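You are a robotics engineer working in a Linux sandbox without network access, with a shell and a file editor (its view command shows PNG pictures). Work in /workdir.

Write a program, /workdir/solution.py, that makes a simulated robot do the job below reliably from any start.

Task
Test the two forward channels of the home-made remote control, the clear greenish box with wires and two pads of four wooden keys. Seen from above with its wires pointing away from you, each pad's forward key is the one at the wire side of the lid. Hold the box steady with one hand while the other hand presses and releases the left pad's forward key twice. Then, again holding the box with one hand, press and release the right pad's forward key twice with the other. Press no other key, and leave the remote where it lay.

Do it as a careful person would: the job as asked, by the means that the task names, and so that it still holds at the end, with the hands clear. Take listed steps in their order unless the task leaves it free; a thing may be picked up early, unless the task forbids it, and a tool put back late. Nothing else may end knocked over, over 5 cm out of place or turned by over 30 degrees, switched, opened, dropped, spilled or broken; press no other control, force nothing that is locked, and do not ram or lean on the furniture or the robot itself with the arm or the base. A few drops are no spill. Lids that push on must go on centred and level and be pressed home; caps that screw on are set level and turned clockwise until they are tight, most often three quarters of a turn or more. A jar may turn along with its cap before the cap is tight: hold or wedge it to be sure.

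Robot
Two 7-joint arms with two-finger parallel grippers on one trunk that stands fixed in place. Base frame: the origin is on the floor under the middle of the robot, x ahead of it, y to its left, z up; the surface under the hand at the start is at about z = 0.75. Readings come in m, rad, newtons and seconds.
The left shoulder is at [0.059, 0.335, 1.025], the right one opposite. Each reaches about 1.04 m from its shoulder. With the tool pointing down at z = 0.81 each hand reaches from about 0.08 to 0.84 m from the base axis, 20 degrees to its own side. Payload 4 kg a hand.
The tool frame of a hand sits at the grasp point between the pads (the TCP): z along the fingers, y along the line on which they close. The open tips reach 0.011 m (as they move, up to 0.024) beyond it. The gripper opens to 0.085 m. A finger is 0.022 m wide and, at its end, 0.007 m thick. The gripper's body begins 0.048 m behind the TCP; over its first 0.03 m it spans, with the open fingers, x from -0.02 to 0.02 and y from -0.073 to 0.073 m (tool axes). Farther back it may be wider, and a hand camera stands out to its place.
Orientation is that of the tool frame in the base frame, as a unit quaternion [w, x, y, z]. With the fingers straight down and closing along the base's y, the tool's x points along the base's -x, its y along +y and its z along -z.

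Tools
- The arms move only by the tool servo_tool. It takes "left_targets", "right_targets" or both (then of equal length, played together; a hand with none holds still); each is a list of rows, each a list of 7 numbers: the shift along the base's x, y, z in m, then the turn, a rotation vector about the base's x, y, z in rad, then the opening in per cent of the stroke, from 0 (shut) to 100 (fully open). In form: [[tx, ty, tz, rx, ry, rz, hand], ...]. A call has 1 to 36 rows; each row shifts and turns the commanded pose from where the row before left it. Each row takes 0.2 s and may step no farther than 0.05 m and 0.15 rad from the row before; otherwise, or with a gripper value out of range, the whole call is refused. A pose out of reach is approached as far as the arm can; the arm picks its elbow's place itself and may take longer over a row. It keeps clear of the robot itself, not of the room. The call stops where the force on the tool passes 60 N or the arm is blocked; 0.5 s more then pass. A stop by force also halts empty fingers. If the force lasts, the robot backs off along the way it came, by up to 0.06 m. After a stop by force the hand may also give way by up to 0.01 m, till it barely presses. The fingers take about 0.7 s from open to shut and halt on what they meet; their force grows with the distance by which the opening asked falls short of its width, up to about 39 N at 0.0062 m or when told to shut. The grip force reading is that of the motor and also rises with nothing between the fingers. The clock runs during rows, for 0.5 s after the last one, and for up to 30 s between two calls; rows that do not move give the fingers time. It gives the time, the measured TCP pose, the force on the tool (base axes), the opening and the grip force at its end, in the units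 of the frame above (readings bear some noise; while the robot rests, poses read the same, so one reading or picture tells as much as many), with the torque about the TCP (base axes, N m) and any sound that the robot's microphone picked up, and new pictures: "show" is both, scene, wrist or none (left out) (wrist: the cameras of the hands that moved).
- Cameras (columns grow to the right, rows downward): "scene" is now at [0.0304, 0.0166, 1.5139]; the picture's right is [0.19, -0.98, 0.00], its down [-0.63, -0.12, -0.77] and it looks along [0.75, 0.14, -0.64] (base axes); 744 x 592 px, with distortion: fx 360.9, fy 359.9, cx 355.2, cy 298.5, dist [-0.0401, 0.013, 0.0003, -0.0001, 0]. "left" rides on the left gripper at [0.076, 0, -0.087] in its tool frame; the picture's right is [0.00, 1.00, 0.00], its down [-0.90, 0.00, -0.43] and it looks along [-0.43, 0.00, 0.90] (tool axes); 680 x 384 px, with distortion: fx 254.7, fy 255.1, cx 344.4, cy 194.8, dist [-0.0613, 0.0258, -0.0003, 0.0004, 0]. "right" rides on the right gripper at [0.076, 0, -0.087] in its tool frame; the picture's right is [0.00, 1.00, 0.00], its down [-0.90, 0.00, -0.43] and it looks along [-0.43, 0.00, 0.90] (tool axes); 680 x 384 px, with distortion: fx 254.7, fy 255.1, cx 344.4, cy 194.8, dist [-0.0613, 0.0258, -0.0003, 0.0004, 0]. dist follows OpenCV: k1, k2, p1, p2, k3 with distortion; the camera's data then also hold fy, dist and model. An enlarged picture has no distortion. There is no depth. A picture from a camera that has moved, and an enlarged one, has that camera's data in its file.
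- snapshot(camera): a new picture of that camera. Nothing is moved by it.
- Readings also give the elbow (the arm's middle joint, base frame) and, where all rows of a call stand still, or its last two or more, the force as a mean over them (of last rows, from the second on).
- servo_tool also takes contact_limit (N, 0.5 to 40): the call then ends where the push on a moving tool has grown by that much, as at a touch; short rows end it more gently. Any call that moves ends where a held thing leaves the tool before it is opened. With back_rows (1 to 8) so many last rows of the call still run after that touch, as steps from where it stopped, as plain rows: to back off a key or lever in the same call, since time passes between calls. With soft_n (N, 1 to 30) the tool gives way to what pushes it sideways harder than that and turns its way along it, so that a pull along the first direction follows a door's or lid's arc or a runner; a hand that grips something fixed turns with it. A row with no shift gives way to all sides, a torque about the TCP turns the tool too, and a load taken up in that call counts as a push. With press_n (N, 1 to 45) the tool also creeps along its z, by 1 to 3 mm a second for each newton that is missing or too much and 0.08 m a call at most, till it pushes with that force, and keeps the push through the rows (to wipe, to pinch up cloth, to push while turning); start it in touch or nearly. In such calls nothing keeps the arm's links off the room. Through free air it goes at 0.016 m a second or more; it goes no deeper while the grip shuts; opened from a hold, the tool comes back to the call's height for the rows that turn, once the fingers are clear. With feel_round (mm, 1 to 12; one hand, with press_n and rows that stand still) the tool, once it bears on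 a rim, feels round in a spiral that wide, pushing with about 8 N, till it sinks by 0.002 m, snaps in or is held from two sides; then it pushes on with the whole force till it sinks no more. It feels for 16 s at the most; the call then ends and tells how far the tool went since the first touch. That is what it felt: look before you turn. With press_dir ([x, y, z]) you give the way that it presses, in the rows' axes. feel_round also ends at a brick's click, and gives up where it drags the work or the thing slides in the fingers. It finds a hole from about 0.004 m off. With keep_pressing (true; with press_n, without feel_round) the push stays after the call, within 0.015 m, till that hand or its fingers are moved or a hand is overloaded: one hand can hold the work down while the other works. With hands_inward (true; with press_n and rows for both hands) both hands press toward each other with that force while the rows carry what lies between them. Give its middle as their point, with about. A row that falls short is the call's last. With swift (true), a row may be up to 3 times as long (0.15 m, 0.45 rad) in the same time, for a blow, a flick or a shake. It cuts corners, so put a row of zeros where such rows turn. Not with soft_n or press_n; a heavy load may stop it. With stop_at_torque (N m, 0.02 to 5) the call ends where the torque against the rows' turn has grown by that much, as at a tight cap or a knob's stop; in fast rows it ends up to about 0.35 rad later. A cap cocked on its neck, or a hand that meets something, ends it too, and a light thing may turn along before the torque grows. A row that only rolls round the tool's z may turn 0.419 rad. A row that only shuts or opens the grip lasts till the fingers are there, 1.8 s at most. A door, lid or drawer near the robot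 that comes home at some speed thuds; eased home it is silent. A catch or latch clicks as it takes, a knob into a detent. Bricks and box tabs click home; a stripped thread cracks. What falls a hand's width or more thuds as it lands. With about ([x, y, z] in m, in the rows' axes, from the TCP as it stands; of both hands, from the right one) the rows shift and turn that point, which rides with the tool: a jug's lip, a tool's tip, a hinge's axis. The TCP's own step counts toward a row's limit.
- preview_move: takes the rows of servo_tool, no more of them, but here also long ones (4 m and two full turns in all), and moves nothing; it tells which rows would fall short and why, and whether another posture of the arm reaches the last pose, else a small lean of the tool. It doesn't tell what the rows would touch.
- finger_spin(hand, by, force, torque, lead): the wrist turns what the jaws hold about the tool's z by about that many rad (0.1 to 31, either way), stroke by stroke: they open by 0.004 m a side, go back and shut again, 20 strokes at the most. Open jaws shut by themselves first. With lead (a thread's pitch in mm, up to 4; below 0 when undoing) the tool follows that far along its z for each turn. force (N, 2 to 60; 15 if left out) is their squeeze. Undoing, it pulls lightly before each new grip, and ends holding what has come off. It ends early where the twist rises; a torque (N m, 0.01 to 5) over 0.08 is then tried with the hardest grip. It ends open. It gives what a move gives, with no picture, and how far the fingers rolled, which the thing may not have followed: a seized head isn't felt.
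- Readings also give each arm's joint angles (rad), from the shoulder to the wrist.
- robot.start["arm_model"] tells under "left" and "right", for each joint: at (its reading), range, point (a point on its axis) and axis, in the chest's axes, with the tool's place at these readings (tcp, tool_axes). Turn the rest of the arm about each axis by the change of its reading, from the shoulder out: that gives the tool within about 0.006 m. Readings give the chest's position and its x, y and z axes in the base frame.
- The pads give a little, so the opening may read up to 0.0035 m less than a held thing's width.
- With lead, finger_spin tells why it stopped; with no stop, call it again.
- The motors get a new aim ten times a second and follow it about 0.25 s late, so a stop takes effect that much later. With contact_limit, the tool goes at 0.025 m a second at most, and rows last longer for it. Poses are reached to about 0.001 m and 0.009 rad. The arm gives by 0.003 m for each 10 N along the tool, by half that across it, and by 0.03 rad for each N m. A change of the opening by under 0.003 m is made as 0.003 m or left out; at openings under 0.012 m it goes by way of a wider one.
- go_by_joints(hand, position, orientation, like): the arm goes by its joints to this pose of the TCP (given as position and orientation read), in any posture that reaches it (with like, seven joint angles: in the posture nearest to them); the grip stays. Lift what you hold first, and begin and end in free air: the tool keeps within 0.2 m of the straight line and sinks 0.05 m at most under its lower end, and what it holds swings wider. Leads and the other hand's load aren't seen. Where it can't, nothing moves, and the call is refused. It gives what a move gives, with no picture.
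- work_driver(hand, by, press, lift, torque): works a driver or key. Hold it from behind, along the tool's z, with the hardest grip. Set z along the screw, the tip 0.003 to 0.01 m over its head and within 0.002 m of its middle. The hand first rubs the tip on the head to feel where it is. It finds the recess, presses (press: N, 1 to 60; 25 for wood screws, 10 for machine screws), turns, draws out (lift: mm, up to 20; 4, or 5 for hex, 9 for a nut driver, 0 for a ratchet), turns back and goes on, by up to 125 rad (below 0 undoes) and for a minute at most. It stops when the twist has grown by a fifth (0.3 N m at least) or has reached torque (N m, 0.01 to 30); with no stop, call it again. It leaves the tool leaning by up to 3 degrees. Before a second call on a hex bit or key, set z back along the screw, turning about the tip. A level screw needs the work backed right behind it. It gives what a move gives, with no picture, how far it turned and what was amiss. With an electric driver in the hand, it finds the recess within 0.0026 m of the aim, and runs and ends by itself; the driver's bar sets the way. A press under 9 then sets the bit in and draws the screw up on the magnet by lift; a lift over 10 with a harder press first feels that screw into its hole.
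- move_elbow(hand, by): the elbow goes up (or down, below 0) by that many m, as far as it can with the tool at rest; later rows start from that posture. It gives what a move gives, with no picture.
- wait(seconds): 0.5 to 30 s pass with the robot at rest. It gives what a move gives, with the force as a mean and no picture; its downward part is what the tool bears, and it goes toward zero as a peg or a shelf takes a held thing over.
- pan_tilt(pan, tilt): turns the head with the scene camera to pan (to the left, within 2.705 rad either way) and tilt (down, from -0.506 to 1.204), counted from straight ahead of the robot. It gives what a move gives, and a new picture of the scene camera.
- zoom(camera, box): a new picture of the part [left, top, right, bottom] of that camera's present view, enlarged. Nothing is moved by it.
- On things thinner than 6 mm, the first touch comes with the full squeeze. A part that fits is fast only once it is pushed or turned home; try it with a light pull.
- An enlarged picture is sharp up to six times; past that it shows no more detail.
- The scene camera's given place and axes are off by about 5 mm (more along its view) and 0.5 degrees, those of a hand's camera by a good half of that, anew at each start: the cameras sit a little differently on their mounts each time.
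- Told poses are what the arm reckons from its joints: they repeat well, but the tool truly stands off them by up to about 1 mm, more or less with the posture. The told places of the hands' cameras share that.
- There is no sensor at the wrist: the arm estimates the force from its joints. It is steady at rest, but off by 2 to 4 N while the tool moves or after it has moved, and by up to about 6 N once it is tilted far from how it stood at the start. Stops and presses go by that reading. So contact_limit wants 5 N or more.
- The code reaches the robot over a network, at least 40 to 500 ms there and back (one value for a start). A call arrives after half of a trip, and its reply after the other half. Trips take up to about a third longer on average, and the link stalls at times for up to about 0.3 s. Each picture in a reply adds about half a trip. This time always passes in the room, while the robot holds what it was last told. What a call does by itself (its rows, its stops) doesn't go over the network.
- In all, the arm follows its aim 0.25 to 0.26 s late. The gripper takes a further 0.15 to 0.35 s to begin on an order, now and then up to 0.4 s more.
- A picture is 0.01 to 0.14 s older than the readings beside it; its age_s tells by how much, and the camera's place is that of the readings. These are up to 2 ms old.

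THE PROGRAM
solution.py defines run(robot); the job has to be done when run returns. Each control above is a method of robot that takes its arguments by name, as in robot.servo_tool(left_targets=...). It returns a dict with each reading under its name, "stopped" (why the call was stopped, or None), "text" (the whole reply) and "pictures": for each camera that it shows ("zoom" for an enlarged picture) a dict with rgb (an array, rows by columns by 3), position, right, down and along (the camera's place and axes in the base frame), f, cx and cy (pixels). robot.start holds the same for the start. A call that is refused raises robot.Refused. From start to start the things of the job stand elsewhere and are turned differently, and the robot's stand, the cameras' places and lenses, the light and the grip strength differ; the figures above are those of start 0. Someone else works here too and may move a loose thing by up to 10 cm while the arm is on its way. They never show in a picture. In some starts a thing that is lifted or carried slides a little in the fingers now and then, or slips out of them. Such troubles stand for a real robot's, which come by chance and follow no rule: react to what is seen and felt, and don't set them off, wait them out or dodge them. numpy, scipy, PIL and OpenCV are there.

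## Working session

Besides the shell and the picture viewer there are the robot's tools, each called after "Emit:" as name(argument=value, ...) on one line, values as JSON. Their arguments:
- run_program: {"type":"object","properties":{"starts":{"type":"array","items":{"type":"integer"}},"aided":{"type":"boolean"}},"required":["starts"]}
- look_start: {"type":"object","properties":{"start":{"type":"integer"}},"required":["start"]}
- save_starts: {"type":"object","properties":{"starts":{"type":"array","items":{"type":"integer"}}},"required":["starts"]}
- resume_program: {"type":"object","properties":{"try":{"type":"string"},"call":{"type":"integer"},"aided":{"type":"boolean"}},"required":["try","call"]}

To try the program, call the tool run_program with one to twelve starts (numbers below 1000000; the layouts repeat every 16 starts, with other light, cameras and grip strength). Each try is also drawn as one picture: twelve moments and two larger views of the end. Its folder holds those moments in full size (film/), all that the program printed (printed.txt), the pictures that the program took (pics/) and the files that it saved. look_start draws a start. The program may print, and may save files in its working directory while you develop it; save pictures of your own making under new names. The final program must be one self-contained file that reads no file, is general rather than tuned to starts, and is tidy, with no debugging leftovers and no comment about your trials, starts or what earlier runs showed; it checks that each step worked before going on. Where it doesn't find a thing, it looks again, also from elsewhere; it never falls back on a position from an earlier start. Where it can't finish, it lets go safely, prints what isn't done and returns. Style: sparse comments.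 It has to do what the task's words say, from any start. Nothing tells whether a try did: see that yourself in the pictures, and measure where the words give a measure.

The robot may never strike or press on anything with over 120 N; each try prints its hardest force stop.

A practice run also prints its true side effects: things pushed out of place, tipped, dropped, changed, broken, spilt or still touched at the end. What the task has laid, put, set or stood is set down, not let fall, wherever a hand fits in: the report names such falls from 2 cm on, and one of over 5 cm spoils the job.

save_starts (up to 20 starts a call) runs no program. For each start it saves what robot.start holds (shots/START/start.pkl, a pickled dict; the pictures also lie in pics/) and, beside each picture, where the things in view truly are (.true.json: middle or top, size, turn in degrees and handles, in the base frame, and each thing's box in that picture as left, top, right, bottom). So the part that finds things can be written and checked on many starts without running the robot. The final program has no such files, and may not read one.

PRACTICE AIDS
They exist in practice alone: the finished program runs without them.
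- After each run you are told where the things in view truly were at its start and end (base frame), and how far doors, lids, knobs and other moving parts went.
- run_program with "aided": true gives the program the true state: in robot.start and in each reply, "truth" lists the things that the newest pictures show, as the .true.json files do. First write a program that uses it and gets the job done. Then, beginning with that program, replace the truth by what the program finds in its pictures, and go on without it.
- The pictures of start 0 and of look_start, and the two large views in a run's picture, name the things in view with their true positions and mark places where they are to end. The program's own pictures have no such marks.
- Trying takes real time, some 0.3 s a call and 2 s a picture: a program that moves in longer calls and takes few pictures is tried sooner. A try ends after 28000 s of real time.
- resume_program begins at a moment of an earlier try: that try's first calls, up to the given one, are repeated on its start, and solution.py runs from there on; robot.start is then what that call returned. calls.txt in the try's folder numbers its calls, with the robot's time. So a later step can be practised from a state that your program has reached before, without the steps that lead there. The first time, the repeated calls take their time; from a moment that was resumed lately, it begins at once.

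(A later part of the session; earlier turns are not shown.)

Emit:
run_program(starts=[0], aided=true)

```text
start 0: the program ran to its end; ended at 25 s after 14 calls; force stops 0; side effects: none; picture: runs/002_start0/film.png
truly, at the start (base frame, m): remote control middle [0.747, -0.103, 0.76], turned 99.0 degrees; left pad forward key middle [0.733, -0.137, 0.775], slid to -0.0 (shut 0.0, open 0.002); right pad forward key middle [0.721, -0.071, 0.775], slid to -0.0 (shut 0.0, open 0.002); green and black wire middle [0.597, -0.075, 0.753]; blue and red wire middle [0.598, -0.074, 0.753]; blue and red wire middle [0.631, -0.087, 0.753]; green and black wire middle [0.633, -0.087, 0.754]; far small motor middle [0.654, -0.105, 0.758], turned -82.0 degrees; far gear motor middle [0.642, -0.087, 0.755], turned -91.0 degrees; near gear motor middle [0.687, -0.02, 0.755], turned -60.0 degrees; near small motor middle [0.694, -0.04, 0.758], turned -78.0 degrees; left pad outer key middle [0.748, -0.149, 0.775], slid to -0.0 (shut 0.0, open 0.002); craft stick offcut middle [0.725, 0.352, 0.751], turned 10.0 degrees; craft stick middle [0.79, 0.235, 0.751], turned -87.0 degrees; left pad inner key middle [0.745, -0.122, 0.775], slid to -0.0 (shut 0.0, open 0.002); left pad reverse key middle [0.759, -0.133, 0.775], slid to -0.0 (shut 0.0, open 0.002)
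truly, at the end (base frame, m): remote control middle [0.747, -0.103, 0.76], turned 99.0 degrees; left pad forward key middle [0.733, -0.137, 0.775], slid to -0.0 (shut 0.0, open 0.002); right pad forward key middle [0.721, -0.071, 0.775], slid to -0.0 (shut 0.0, open 0.002); green and black wire middle [0.597, -0.075, 0.753]; blue and red wire middle [0.598, -0.074, 0.753]; blue and red wire middle [0.631, -0.087, 0.753]; green and black wire middle [0.633, -0.087, 0.754]; far gear motor middle [0.642, -0.087, 0.755], turned -91.0 degrees; far small motor middle [0.654, -0.105, 0.758], turned -82.0 degrees; far small motor flag middle [0.659, -0.104, 0.758], turned to -0.0 degrees (shut 0.0, open 360.0); far gear motor flag middle [0.665, -0.087, 0.755], turned to -0.0 degrees (shut 0.0, open 360.0); right pad inner key middle [0.737, -0.082, 0.775], slid to -0.0 (shut 0.0, open 0.002); right pad outer key middle [0.733, -0.057, 0.775], slid to -0.0 (shut 0.0, open 0.002); near small motor middle [0.694, -0.04, 0.758], turned -78.0 degrees; near small motor flag middle [0.699, -0.039, 0.758], turned to -0.0 degrees (shut 0.0, open 360.0); left pad inner key middle [0.745, -0.122, 0.775], slid to -0.0 (shut 0.0, open 0.002)
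truly, parts that move: left pad forward key slides from 0 (shut) to 2 (open) mm: -0 at the start, -0 to -0 on the way, -0 at the end; right pad forward key slides from 0 (shut) to 2 (open) mm: -0 at the start, -0 to -0 on the way, -0 at the end; left pad outer key slides from 0 (shut) to 2 (open) mm: -0 at the start, -0 to -0 on the way, -0 at the end; left pad inner key slides from 0 (shut) to 2 (open) mm: -0 at the start, -0 to -0 on the way, -0 at the end; left pad reverse key slides from 0 (shut) to 2 (open) mm: -0 at the start, -0 to -0 on the way, -0 at the end; far small motor flag turns from 0 (shut) to 360 (open) degrees: -0 at the start, -0 to -0 on the way, -0 at the end; far gear motor flag turns from 0 (shut) to 360 (open) degrees: -0 at the start, -0 to -0 on the way, -0 at the end; near gear motor flag turns from 0 (shut) to 360 (open) degrees: 0 at the start, 0 to 0 on the way, 0 at the end
747, -0.103, 0.76], 'size': [0.099, 0.074, 0.019], 'yaw': 99.0, 'tilt': 0, 'foot_top_z': [0.75, 0.769]}, {'name': 'left pad forward key', 'centre': [0.733, -0.137, 0.775], 'moves': 'slides', 'axis': [0.0, 0.0, -1.0], 'now': -0.0, 'shut_open': [0.0, 0.002]}, {'name': 'right pad forward key', 'centre': [0.721, -0.071, 0.775], 'moves': 'slides', 'axis': [0.0, 0.0, -1.0], 'now': -0.0, 'shut_open': [0.0, 0.002]}, {'name': 'green and black wire', 'centre': [0.597, -0.075, 0.753], 'corners': [[0.714, -0.1, 0.762], [0.524, -0.048, 0.751], [0.516, -0.071, 0.751], [0.714, -0.1, 0.762]], 'top_z': 0.762}, {'name': 'blue and red wire', 'centre': [0.598, -0.074, 0.753], 'corners': [[0.714, -0.103, 0.762], [0.524, -0.05, 0.751], [0.521, -0.074, 0.751], [0.714, -0.103, 0.762]], 'top_z': 0.762}, {'name': 'blue and red wire', 'centre': [0.631, -0.087, 0.753], 'corners': [[0.715, -0.109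, 0.762], [0.673, -0.028, 0.755], [0.581, -0.07, 0.753], [0.595, -0.115, 0.752]], 'top_z': 0.762}, {'name': 'green and black wire', 'centre': [0.633, -0.087, 0.754], 'corners': [[0.715, -0.107, 0.762], [0.677, -0.043, 0.758], [0.585, -0.069, 0.753], [0.594, -0.111, 0.752]], 'top_z': 0.762}, {'name': 'far small motor', 'centre': [0.654, -0.105, 0.758], 'size': [0.02, 0.038, 0.016], 'yaw': -82.0, 'tilt': 0, 'foot_top_z': [0.75, 0.766]}, {'name': 'far gear motor', 'centre': [0.642, -0.087, 0.755], 'size': [0.012, 0.034, 0.01], 'yaw': -91.0, 'tilt': 0, 'foot_top_z': [0.75, 0.76]}, {'name': 'near gear motor', 'centre': [0.687, -0.02, 0.755], 'size': [0.012, 0.034, 0.01], 'yaw': -60.0, 'tilt': 0, 'foot_top_z': [0.75, 0.76]}, {'name': 'near small motor', 'centre': [0.694, -0.04, 0.758], 'size': [0.02, 0.038, 0.016], 'yaw': -78.0, 'tilt': 0, 'foot_top_z': [0.75, 0.766]}, {'name': 'left pad outer key', 'centre': [0.748, -0.149, 0.775], 'moves': 'slides', 'axis': [0.0, 0.0, -1.0], 'now': -0.0, 'shut_open': [0.0, 0.002]}, {'name': 'craft stick offcut', 'centre': [0.725, 0.352, 0.751], 'size': [0.01, 0.031, 0.002], 'yaw': 10.0, 'tilt': 0, 'foot_top_z': [0.75, 0.752]}, {'name': 'craft stick', 'centre': [0.79, 0.235, 0.751], 'size': [0.01, 0.114, 0.002], 'yaw': -87.0, 'tilt': 0, 'foot_top_z': [0.75, 0.752]}, {'name': 'left pad inner key', 'centre': [0.745, -0.122, 0.775], 'moves': 'slides', 'axis': [0.0, 0.0, -1.0], 'now': -0.0, 'shut_open': [0.0, 0.002]}, {'name': 'left pad reverse key', 'centre': [0.759, -0.133, 0.775], 'moves': 'slides', 'axis': [0.0, 0.0, -1.0], 'now': -0.0, 'shut_open': [0.0, 0.002]}]
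```

```bash
cd /workdir; ls -R runs/002_start0; cat runs/002_start0/calls.txt; head -c 5000 runs/002_start0/printed.txt
```

```text
runs/002_start0:
calls.txt
film
film.png
out.pkl
pics
printed.txt
solution.py

runs/002_start0/film:
00_0s.png
01_4s.png
02_4s.png
03_5s.png
04_8s.png
05_8s.png
06_10s.png
07_10s.png
08_19s.png
09_24s.png
10_24s.png
11_25s.png

runs/002_start0/pics:
000_left.json
000_left.png
000_right.json
000_right.png
000_scene.json
000_scene.png
001_zoom.json
001_zoom.png
002_right.json
002_right.png
002_scene.json
002_scene.png
003_right.json
003_right.png
003_scene.json
003_scene.png
004_zoom.json
004_zoom.png
005_right.json
005_right.png
005_scene.json
005_scene.png
006_right.json
006_right.png
006_scene.json
006_scene.png
007_zoom.json
007_zoom.png
008_zoom.json
008_zoom.png
010_left.json
010_left.png
010_scene.json
010_scene.png
012_left.json
012_left.png
015_left.json
015_left.png
1 0.3 s zoom
2 3.7 s servo_tool
3 5.4 s servo_tool
4 6.3 s zoom
5 8.2 s servo_tool
6 9.8 s servo_tool
7 10.6 s zoom
8 11.2 s zoom
9 14.7 s servo_tool
10 19.2 s servo_tool
11 21.3 s servo_tool
12 21.8 s snapshot
13 24.3 s servo_tool
14 24.7 s snapshot
8.11 times; it has an f, cx and cy of its own
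t: 3.7
left_position: [0.5159, 0.1705, 0.972]
left_orientation: [-0.001, 0.001, 1.0, 0.0]
left_wrist_force: [0.6, 0.4, 0.6]
left_moment: [-0.09, -0.01, -0.16]
left_opening: 0.0851
left_finger_force: 0.1
left_joint angles: [-0.131, 0.597, -0.782, 1.461, 0.429, 1.26, 2.447]
left_elbow: [0.29, 0.367, 1.375]
right_position: [0.7405, -0.1051, 0.8807]
right_orientation: [0.001, 0.0, 1.0, 0.001]
right_wrist_force: [-1.1, 0.5, 0.9]
right_moment: [-0.08, -0.22, 0.19]
right_opening: 0.0851
right_finger_force: 0.1
right_joint angles: [0.314, 1.346, -0.66, 0.028, 0.656, 1.773, 2.81]
right_elbow: [0.451, -0.2099, 1.1229]
right hand out of reach, approached as far as the arm can: row 8 (row 8: joint 4 at its end (1 is at the shoulder); short by 0.006 m and 0.0 rad)
right joints allow a turn about the tool's z of: [5.76, -0.175]
chest position: [-0.0001, 0.0002, 1.0249]
chest axes: [[1.0, 0.0, 0.0], [0.0, 1.0, 0.0], [0.0, 0.0, 1.0]]
head pan, tilt: [0.19, 0.696]
t: 5.4
left_position: [0.5159, 0.1705, 0.972]
left_orientation: [-0.001, 0.001, 1.0, 0.0]
left_wrist_force: [0.4, 0.4, 0.4]
left_moment: [-0.1, -0.03, -0.11]
left_opening: 0.0851
left_finger_force: 0.0
left_joint angles: [-0.131, 0.597, -0.782, 1.461, 0.429, 1.26, 2.447]
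left_elbow: [0.29, 0.367, 1.375]
right_position: [0.7487, -0.1053, 0.8609]
right_orientation: [0.006, 0.0, 1.0, 0.002]
right_wrist_force: [-0.1, 1.2, 0.6]
right_moment: [-0.07, -0.04, 0.09]
right_opening: 0.0851
right_finger_force: 0.0
right_joint angles: [0.302, 1.361, -0.656, 0.059, 0.651, 1.719, 2.803]
right_elbow: [0.4541, -0.2142, 1.1159]
right hand out of reach, approached as far as the arm can: row 1 (row 1: joint 4 at its end (1 is at the shoulder); short by 0.012 m and 0.0 rad)
right joints allow a turn about the tool's z of: [5.76, -0.175]
chest position: [-0.0001, 0.0002, 1.0249]
chest axes: [[1.0, 0.0, 0.0], [0.0, 1.0, 0.0], [0.0, 0.0, 1.0]]
head pan, tilt: [0.19, 0.696]
2.10 times; it has an f, cx and cy of its own
t: 8.2
left_position: [0.5159, 0.1705, 0.972]
left_orientation: [-0.001, 0.001, 1.0, 0.0]
left_wrist_force: [0.4, 0.4, 0.5]
left_moment: [-0.09, -0.02, -0.11]
left_opening: 0.0851
left_finger_force: 0.1
left_joint angles: [-0.131, 0.597, -0.782, 1.461, 0.429, 1.26, 2.447]
left_elbow: [0.29, 0.367, 1.375]
right_position: [0.7517, -0.1051, 0.8499]
right_orientation: [0.008, 0.001, 1.0, 0.003]
right_wrist_force: [0.6, 0.6, 0.1]
right_moment: [-0.09, 0.07, 0.09]
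right_opening: 0.0
right_finger_force: 31.4
right_joint angles: [0.297, 1.374, -0.654, 0.07, 0.648, 1.696, 2.8]
right_elbow: [0.456, -0.216, 1.111]
right hand out of reach, approached as far as the arm can: row 1 (row 1: joint 4 at its end (1 is at the shoulder); short by 0.012 m and 0.017 rad)
right joints allow a turn about the tool's z of: [5.76, -0.175]
chest position: [-0.0001, 0.0002, 1.0249]
chest axes: [[1.0, 0.0, 0.0], [0.0, 1.0, 0.0], [0.0, 0.0, 1.0]]
head pan, tilt: [0.19, 0.696]
t: 9.8
left_position: [0.5159, 0.1705, 0.972]
left_orientation: [-0.001, 0.001, 1.0, 0.0]
left_wrist_force: [0.2, 0.4, 0.7]
left_moment: [-0.1, -0.06, -0.11]
left_opening: 0.0851
left_finger_force: 0.0
left_joint angles: [-0.131, 0.597, -0.782, 1.461, 0.429, 1.26, 2.447]
left_elbow: [0.29, 0.367, 1.375]
right_position: [0.7541, -0.1053, 0.8408]
right_orientation: [0.009, 0.001, 1.0, 0.003]
right_wrist_force: [0.2, 1.1, 0.3]
right_moment: [-0.26, -0.04, -0.03]
right_opening: 0.0
right_finger_force: 31.0
right_joint angles: [0.302, 1.393, -0.651, 0.047, 0.648, 1.693, 2.808]
right_elbow: [0.4569, -0.213, 1.1029]
right hand out of reach, approached as far as the arm can: row 1 (row 1: joint 4 at its end (1 is at the shoulder); short by 0.023 m and 0.017 rad)
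right joints allow a turn about the tool's z of: [5.76, -0.175]
chest position: [-0.0001, 0.0002, 1.0249]
chest axes: [[1.0, 0.0, 0.0], [0.0, 1.0, 0.0], [0.0, 0.0, 1.0]]
head pan, tilt: [0.19, 0.696]
2.91 times; it has an f, cx and cy of its own
4.16 times; it has an f, cx and cy of its own
t: 14.7
left_position: [0.5159, 0.1705, 0.972]
left_orientation: [-0.001, 0.001, 1.0, 0.0]
left_wrist_force: [0.0, 0.2, 0.6]
left_moment: [-0.06, -0.14, -0.1]
left_opening: 0.0851
left_finger_force: 0.0
left_joint angles: [-0.131, 0.597, -0.782, 1.461, 0.429, 1.26, 2.447]
left_elbow: [0.29, 0.367, 1.375]
right_position: [0.682, -0.103, 0.8904]
right_orientation: [0.006, -0.356, 0.935, 0.001]
right_wrist_force: [0.8, 1.7, 1.2]
right_moment: [-0.18, 0.26, 0.27]
right_opening: 0.0
right_finger_force: 31.5
right_joint angles: [0.049, 1.393, -1.799, 0.752, 1.62, 1.845, 3.054]
right_elbow: [0.473, -0.323, 1.105]
right hand out of reach, approached as far as the arm can: row 7 (row 7: joint 7 at its end (1 is at the shoulder); short by 0.006 m and 0.052 rad)
right joints allow a turn about the tool's z of: [6.109, 0.0]
chest position: [-0.0001, 0.0002, 1.0249]
chest axes: [[1.0, 0.0, 0.0], [0.0, 1.0, 0.0], [0.0, 0.0, 1.0]]
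head pan, tilt: [0.19, 0.696]
t: 19.
```

View /workdir/runs/002_start0/film.png

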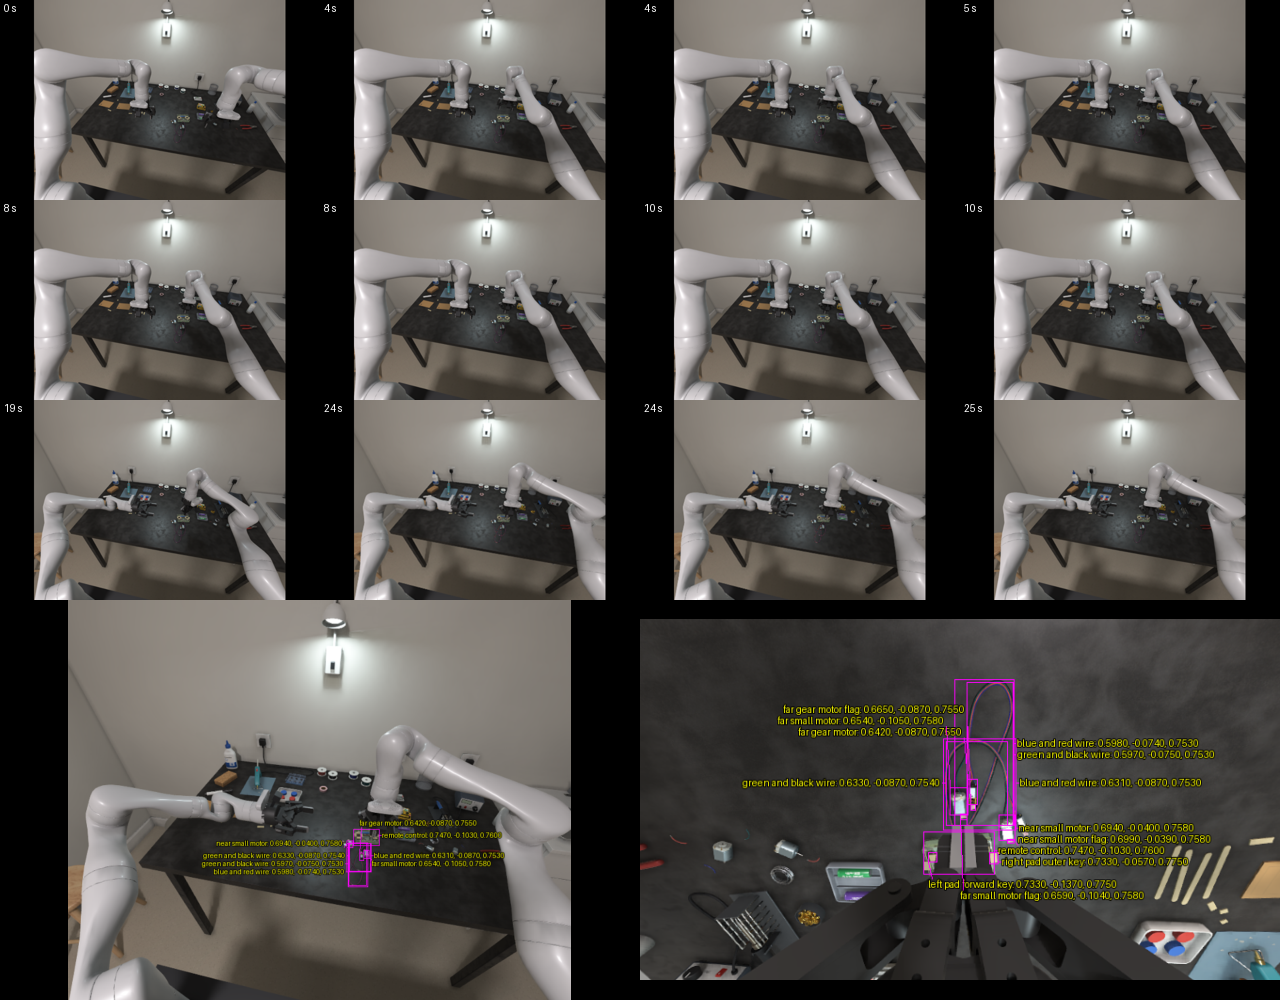

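View /workdir/runs/002_start0/pics/001_zoom.png

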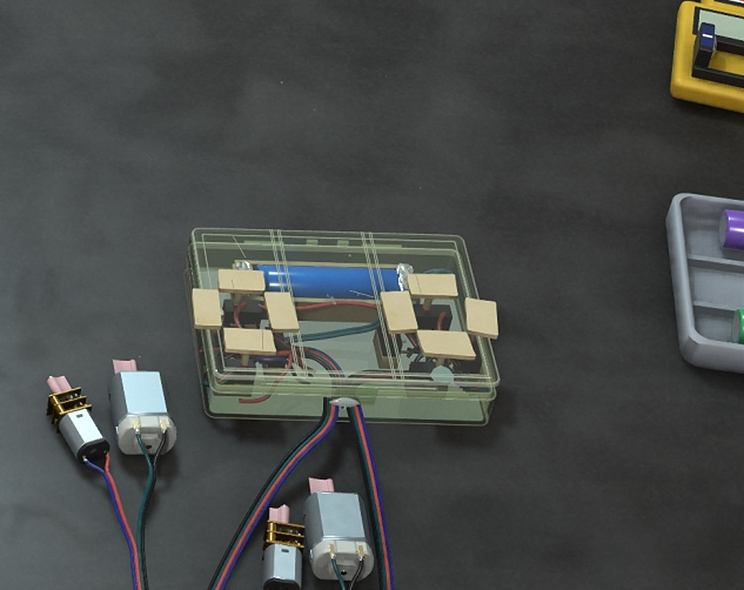

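View /workdir/runs/002_start0/pics/003_right.png

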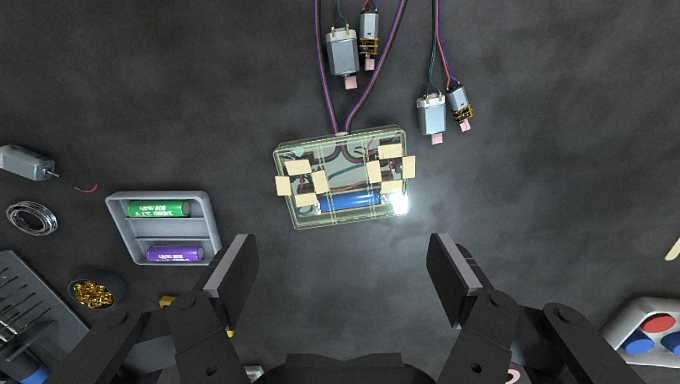

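View /workdir/runs/002_start0/pics/004_zoom.png

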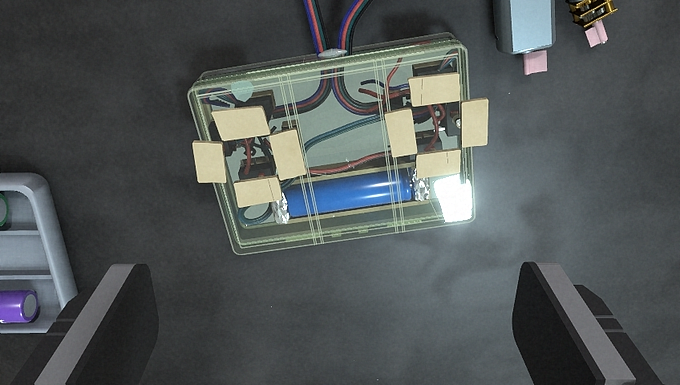

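View /workdir/runs/002_start0/pics/007_zoom.png

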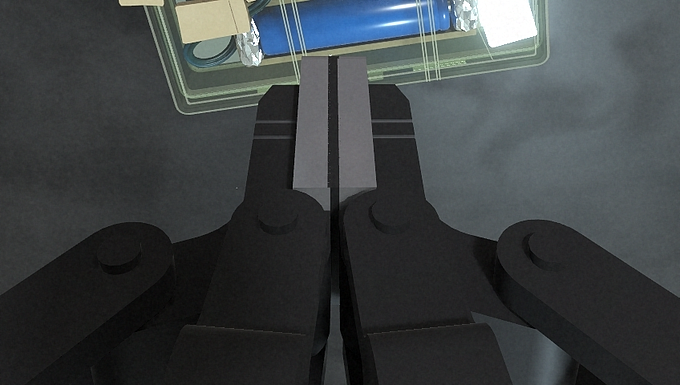

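View /workdir/runs/002_start0/pics/015_left.png

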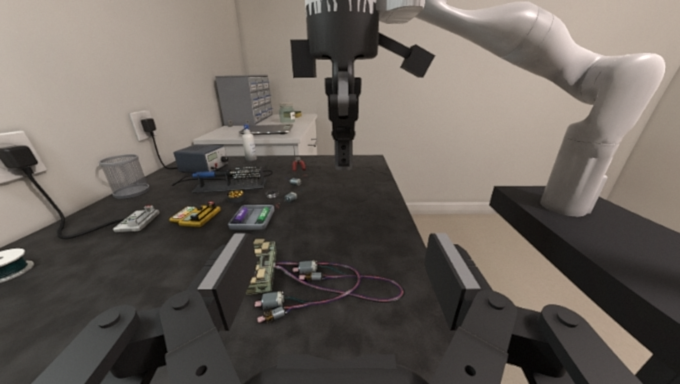

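```bash
cd /workdir; mkdir -p dev; cat > dev/base.py <<'E'
import numpy as np, pickle, time
from scipy.spatial.transform import Rotation as Rot
def Rq(q): return Rot.from_quat([q[1],q[2],q[3],q[0]]).as_matrix()
def qR(R):
    q=Rot.from_matrix(R).as_quat();return [float(q[3]),float(q[0]),float(q[1]),float(q[2])]
def frame(z,xh):
    z=np.array(z,float);z/=np.linalg.norm(z);x=np.array(xh,float);x-=z*(x@z);x/=np.linalg.norm(x)
    return np.c_[x,np.cross(z,x),z]
def proj(pic,P):
    d=np.atleast_2d(P)-pic['position'];z=d@pic['along'];x=d@pic['right']/z;y=d@pic['down']/z
    if pic.get('dist') is not None:
        k1,k2,p1,p2,k3=pic['dist'];r=x*x+y*y;s=1+k1*r+k2*r*r+k3*r**3
        x,y=x*s+2*p1*x*y+p2*(r+2*x*x),y*s+p1*(r+2*y*y)+2*p2*x*y
    return np.c_[pic['cx']+pic['f']*x,pic['cy']+pic.get('fy',pic['f'])*y]
class Bot:
    def __init__(s,robot): s.robot=robot;s.r=robot.start;s.out=[]
    def pose(s,h): return np.array(s.r[h+'_position']),Rq(s.r[h+'_orientation'])
    def rows(s,h,p,R,g):
        p0,R0=s.pose(h)
        d=np.array(p)-p0;w=Rot.from_matrix(R@R0.T).as_rotvec()
        n=int(max(np.linalg.norm(d)/0.04,np.linalg.norm(w)/0.12))+1
        return [[*map(float,d/n),*map(float,w/n),g]]*n
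    def notes(s,r):
        return [l for l in r['text'].split('\n') if not l.startswith(('left_','right_','chest','head','t:'))]
    def move(s,h,p,R,g,**k):
        s.r=s.robot.servo_tool(**{h+'_targets':s.rows(h,p,R,g)},**k)
        print(h,np.round(p,4),'->',s.r[h+'_position'],s.r[h+'_joint angles'],s.r['stopped'],s.notes(s.r));return s.r
    def jump(s,h,p,R,**k):
        try: s.r=s.robot.go_by_joints(hand=h,position=[float(a) for a in p],orientation=qR(R),**k)
        except s.robot.Refused as e: print('REFUSED',e);return
        print('jump',h,np.round(p,4),'->',s.r[h+'_position'],s.r[h+'_joint angles'],s.r['stopped'],s.notes(s.r));return s.r
    def keep(s,tag,pic):
        s.out.append(dict(tag=tag,pic=pic,r={k:v for k,v in s.r.items() if k!='pictures'}))
    def zoom(s,cam,ref,P,half,tag):
        c=proj(ref,P)[0];H,W=ref['rgb'].shape[:2]
        z=s.robot.zoom(camera=cam,box=[int(c[0]-half*W/H),int(c[1]-half),int(c[0]+half*W/H),int(c[1]+half)])
        s.keep(tag,z['pictures']['zoom'])
    def save(s): pickle.dump(s.out,open('out.pkl','wb'))
E
cat dev/base.py - > solution.py <<'E'
def run(robot):
    b=Bot(robot)
    b.move('left',[0.4,0.5,1.0],frame([0,0,-1],[-1,0,0]),100)
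    r=robot.pan_tilt(pan=0,tilt=0.25);ref=r['pictures']['scene'];print(r.keys())
    P=np.array([0.68,0.12,1.35])
    view=P-[0,0.1,0]-ref['position'];view/=np.linalg.norm(view)
    z=np.array([0,1.,0]);z-=view*(view@z)
    up=np.cross(view,z)
    b.jump('right',P,frame(z,up))
    for g in (100,0):
        for k,a in enumerate((0,45,90,135,180) if g else (180,135,90,45,0)):
            a=np.radians(a)
            R=frame(z,up*np.cos(a)-view*np.sin(a))
            r=b.move('right',P,R,g)
            r=b.move('right',P,R,g)
            b.zoom('scene',ref,P-R[:,2]*0.1,95,f'g{g}a{k}')
            if abs(np.sin(2*a))<0.1: b.zoom('scene',ref,P-R[:,2]*0.01,45,f'g{g}a{k}tip')
    r=robot.snapshot(camera='scene');b.keep('all',r['pictures']['scene'])
    b.save()
E
```

```text
(no output)
```

Emit:
run_program(starts=[0])

```text
start 0: the program ran to its end; ended at 53 s after 40 calls; force stops 0; side effects: none; picture: runs/003_start0/film.png
truly, at the start (base frame, m): remote control middle [0.747, -0.103, 0.76], turned 99.0 degrees; left pad forward key middle [0.733, -0.137, 0.775], slid to -0.0 (shut 0.0, open 0.002); right pad forward key middle [0.721, -0.071, 0.775], slid to -0.0 (shut 0.0, open 0.002); green and black wire middle [0.597, -0.075, 0.753]; blue and red wire middle [0.598, -0.074, 0.753]; blue and red wire middle [0.631, -0.087, 0.753]; green and black wire middle [0.633, -0.087, 0.754]; far small motor middle [0.654, -0.105, 0.758], turned -82.0 degrees; far gear motor middle [0.642, -0.087, 0.755], turned -91.0 degrees; near gear motor middle [0.687, -0.02, 0.755], turned -60.0 degrees; near small motor middle [0.694, -0.04, 0.758], turned -78.0 degrees; left pad outer key middle [0.748, -0.149, 0.775], slid to -0.0 (shut 0.0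, open 0.002); craft stick offcut middle [0.725, 0.352, 0.751], turned 10.0 degrees; craft stick middle [0.79, 0.235, 0.751], turned -87.0 degrees; left pad inner key middle [0.745, -0.122, 0.775], slid to -0.0 (shut 0.0, open 0.002); left pad reverse key middle [0.759, -0.133, 0.775], slid to -0.0 (shut 0.0, open 0.002)
truly, at the end (base frame, m): remote control middle [0.747, -0.103, 0.76], turned 99.0 degrees; left pad forward key middle [0.733, -0.137, 0.775], slid to -0.0 (shut 0.0, open 0.002); right pad forward key middle [0.721, -0.071, 0.775], slid to -0.0 (shut 0.0, open 0.002); craft stick offcut middle [0.725, 0.55, 0.751], turned -18.0 degrees; craft stick offcut middle [0.725, 0.352, 0.751], turned 10.0 degrees
truly, parts that move: left pad forward key slides from 0 (shut) to 2 (open) mm: -0 at the start, -0 to -0 on the way, -0 at the end; right pad forward key slides from 0 (shut) to 2 (open) mm: -0 at the start, -0 to -0 on the way, -0 at the end; left pad outer key slides from 0 (shut) to 2 (open) mm: -0 at the start, -0 to -0 on the way, -0 at the end; left pad inner key slides from 0 (shut) to 2 (open) mm: -0 at the start, -0 to -0 on the way, -0 at the end; left pad reverse key slides from 0 (shut) to 2 (open) mm: -0 at the start, -0 to -0 on the way, -0 at the end; right pad inner key slides from 0 (shut) to 2 (open) mm: -0 at the start, -0 to -0 on the way, -0 at the end; remote control lid turns from 0 (shut) to 125 (open) degrees: -0 at the start, -0 to -0 on the way, -0 at the end; right pad outer key slides from 0 (shut) to 2 (open) mm: -0 at the start, -0 to -0 on the way, -0 at the end
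s end (1 is at the shoulder); short by 0.001 m and 0.087 rad)', "right joints allow a turn about the tool's z of: [6.109, 0.0]"]
right [0.68 0.12 1.35] -> [0.6764, 0.1187, 1.3496] [0.236, 1.321, -3.039, 0.51, 1.63, 1.353, 3.056] None ['right hand out of reach, approached as far as the arm can: row 1 (row 1: joint 3, 7 at its end (1 is at the shoulder); short by 0.002 m and 0.105 rad)', "right joints allow a turn about the tool's z of: [6.109, 0.0]"]
right [0.68 0.12 1.35] -> [0.6751, 0.119, 1.3489] [0.234, 1.328, -3.033, 0.525, 1.628, 1.351, 3.063] None ['right hand out of reach, approached as far as the arm can: row 1 (row 1: joint 3, 7 at its end (1 is at the shoulder); short by 0.002 m and 0.087 rad)', "right joints allow a turn about the tool's z of: [6.109, 0.0]"]
right [0.68 0.12 1.35] -> [0.674, 0.119, 1.3492] [0.232, 1.33, -3.032, 0.536, 1.627, 1.349, 3.065] None ['right hand out of reach, approached as far as the arm can: row 1 (row 1: joint 3, 7 at its end (1 is at the shoulder); short by 0.002 m and 0.105 rad)', "right joints allow a turn about the tool's z of: [6.109, 0.0]"]
right [0.68 0.12 1.35] -> [0.6794, 0.1197, 1.3503] [0.202, 1.292, -2.869, 0.436, 1.431, 1.311, 2.904] None ["right joints allow a turn about the tool's z of: [5.934, -0.175]"]
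right [0.68 0.12 1.35] -> [0.6802, 0.1203, 1.3493] [0.206, 1.279, -2.868, 0.405, 1.428, 1.321, 2.906] None ["right joints allow a turn about the tool's z of: [5.934, -0.175]"]
right [0.68 0.12 1.35] -> [0.6798, 0.1198, 1.35] [0.157, 1.253, -2.574, 0.377, 1.105, 1.267, 2.175] None ["right joints allow a turn about the tool's z of: [5.236, -0.873]"]
right [0.68 0.12 1.35] -> [0.6807, 0.1196, 1.3504] [0.15, 1.26, -2.569, 0.403, 1.108, 1.25, 2.159] None ["right joints allow a turn about the tool's z of: [5.236, -0.873]"]
right [0.68 0.12 1.35] -> [0.68, 0.1208, 1.3492] [0.155, 1.244, -2.522, 0.361, 1.051, 1.264, 1.398] None ["right joints allow a turn about the tool's z of: [4.538, -1.571]"]
right [0.68 0.12 1.35] -> [0.6802, 0.1205, 1.3498] [0.143, 1.26, -2.52, 0.408, 1.052, 1.237, 1.384] None ["right joints allow a turn about the tool's z of: [4.538, -1.571]"]
right [0.68 0.12 1.35] -> [0.6803, 0.1197, 1.3494] [0.131, 1.253, -2.463, 0.408, 0.991, 1.229, 0.595] None ["right joints allow a turn about the tool's z of: [3.665, -2.443]"]
right [0.68 0.12 1.35] -> [0.6795, 0.12, 1.3508] [0.141, 1.239, -2.463, 0.375, 0.99, 1.246, 0.616] None ["right joints allow a turn about the tool's z of: [3.665, -2.443]"]
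```

```bash
cd /workdir; head -c 2500 runs/003_start0/printed.txt; cat > /tmp/g.py <<'E'
import sys;sys.path.insert(0,'dev')
from base import *
import cv2
o=pickle.load(open('runs/003_start0/out.pkl','rb'))
def rect(e,ax,zr,ar,s,off=0):
    p=np.array(e['r']['right_position']);R=Rq(e['r']['right_orientation'])
    zs=np.arange(zr[0],zr[1],1/s);a=np.arange(ar[1],ar[0],-1/s)
    Z,A=np.meshgrid(zs,a)
    P=p+(Z[...,None]*R[:,2]+A[...,None]*R[:,ax]+off*R[:,1-ax])/1000
    uv=proj(e['pic'],P.reshape(-1,3)).reshape(*Z.shape,2).astype('f4')
    im=cv2.remap(e['pic']['rgb'][:,:,::-1],uv[...,0],uv[...,1],cv2.INTER_CUBIC)
    im=(255*(im/255.)**0.55).astype('u1')
    st=20 if s<6 else 10
    for z in range(zr[0],zr[1],st):
        x=int((z-zr[0])*s);cv2.line(im,(x,0),(x,im.shape[0]),(0,200,255) if z else (0,0,255),1);cv2.putText(im,str(z),(x+2,12),0,.4,(255,0,0))
    for a in range(ar[0],ar[1],st):
        y=int((ar[1]-a)*s);cv2.line(im,(0,y),(im.shape[1],y),(0,200,255) if a else (0,0,255),1);cv2.putText(im,str(a),(2,y-2),0,.4,(255,0,0))
    return im
T={e['tag']:e for e in o}
for e in o:
    R=Rq(e['r']['right_orientation']);v=np.array(e['r']['right_position'])-R[:,2]*.1-e['pic']['position'];print(e['tag'],np.round(R.T@v/np.linalg.norm(v),2))
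cv2.imwrite('/tmp/a.png',np.vstack([np.hstack([rect(T[f'g{g}a{k}'],ax,(-260,40),(-100,120),2.6) for k,ax in ((0 if g else 4,0),(2,1))]) for g in (100,0)]))
cv2.imwrite('/tmp/b.png',np.vstack([np.hstack([rect(T[f'g{g}a{k}tip'],ax,(-80,40),(-60,60) if g==0 else (-40,80),6.5) for k,ax in ((0 if g else 4,0),(2,1))]) for g in (100,0)]))
E
python3 /tmp/g.py
```

```text
left [0.4 0.5 1. ] -> [0.4001, 0.4993, 0.9996] [-1.34, 0.541, -1.328, 1.737, 0.545, 1.304, 3.035] None ["left joints allow a turn about the tool's z of: [0.698, -6.283]"]
dict_keys(['stopped', 'text', 't', 'left_position', 'left_orientation', 'left_wrist_force', 'left_moment', 'left_opening', 'left_finger_force', 'left_joint angles', 'left_elbow', 'right_position', 'right_orientation', 'right_wrist_force', 'right_moment', 'right_opening', 'right_finger_force', 'right_joint angles', 'right_elbow', 'chest position', 'chest axes', 'head pan, tilt', 'pictures'])
REFUSED it found no way there; nothing moved
right [0.68 0.12 1.35] -> [0.5625, -0.0965, 1.136] [-0.028, 0.963, -0.955, 0.412, 0.072, 2.04, 1.95] None ['right hand out of reach, approached as far as the arm can: row 8 (row 8: joint 6 at its end (1 is at the shoulder); short by 0.02 m and 0.087 rad)', "right joints allow a turn about the tool's z of: [5.061, -1.222]"]
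right [0.68 0.12 1.35] -> [0.5651, -0.0908, 1.1409] [-0.021, 0.979, -0.962, 0.375, 0.049, 2.049, 1.916] None ['right hand out of reach, approached as far as the arm can: row 1 (row 1: joint 6 at its end (1 is at the shoulder); short by 0.019 m and 0.07 rad)', "right joints allow a turn about the tool's z of: [5.061, -1.222]"]
right [0.68 0.12 1.35] -> [0.68, 0.1192, 1.3498] [0.058, 1.079, -1.325, 0.377, -0.26, 1.178, 1.648] None ["right joints allow a turn about the tool's z of: [4.712, -1.396]"]
right [0.68 0.12 1.35] -> [0.6797, 0.1207, 1.3502] [0.059, 1.079, -1.323, 0.375, -0.26, 1.175, 1.648] None ["right joints allow a turn about the tool's z of: [4.712, -1.396]"]
right [0.68 0.12 1.35] -> [0.6801, 0.1207, 1.3503] [0.066, 1.094, -1.393, 0.36, -0.188, 1.183, 2.421] None ["right joints allow a turn about the tool's z of: [5.585, -0.698]"]
right [0.68 0.12 1.35] -> [0.6798, 0.1194, 1.35] [0.044, 1.089, -1.396, 0.403, -0.194, 1.152, 2.424] None ["right joints allow a turn about the tool's z of: [5.585, -0.698]"]
right [0.68 0.12 1.35] -> [0.6804, 0.1198, 1.3497] [0.079, 1.182, -1.969, 0.38, 0.449, 1.175, 3.067] None ["right joints allow a turn about the tool's z of: [6.283, 0.0]"]
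right [0.68 0.12 1.35] -> [0.68, 0.1206, 1.3503] [0.077, 1.185, -1.969, 0.386, 0.442, 1.168, 3.067] None ["right joints allow a turn about the tool's z of: [6.283, 0.0]"]
right [0.68 0.12 1.35] -> [0.6774, 0.12, 1.3496] [0.239, 1.307, -3.046, 0.471, 1.627, 1.36, 3.065] None ['right hand out of reach, approached as far as the arm can: row 3 (row 3: joint 3, 7 at g100a0 [-0.97  0.24 -0.05]
g100a0tip [-0.97  0.24 -0.05]
g100a1 [-0.71  0.71  0.  ]
g100a2 [-1.  0.  0.]
g100a2tip [-1.  0.  0.]
g100a3 [-0.71 -0.71 -0.  ]
g100a4 [-0.53 -0.84  0.01]
g100a4tip [-0.53 -0.84  0.01]
g0a0 [-0.51 -0.86  0.01]
g0a0tip [-0.51 -0.86  0.01]
g0a1 [-0.71 -0.7   0.  ]
g0a2 [-1. -0.  0.]
g0a2tip [-1. -0.  0.]
g0a3 [-0.71  0.7   0.  ]
g0a4 [ 0.  1. -0.]
g0a4tip [ 0.  1. -0.]
all [ 0.  1. -0.]
```

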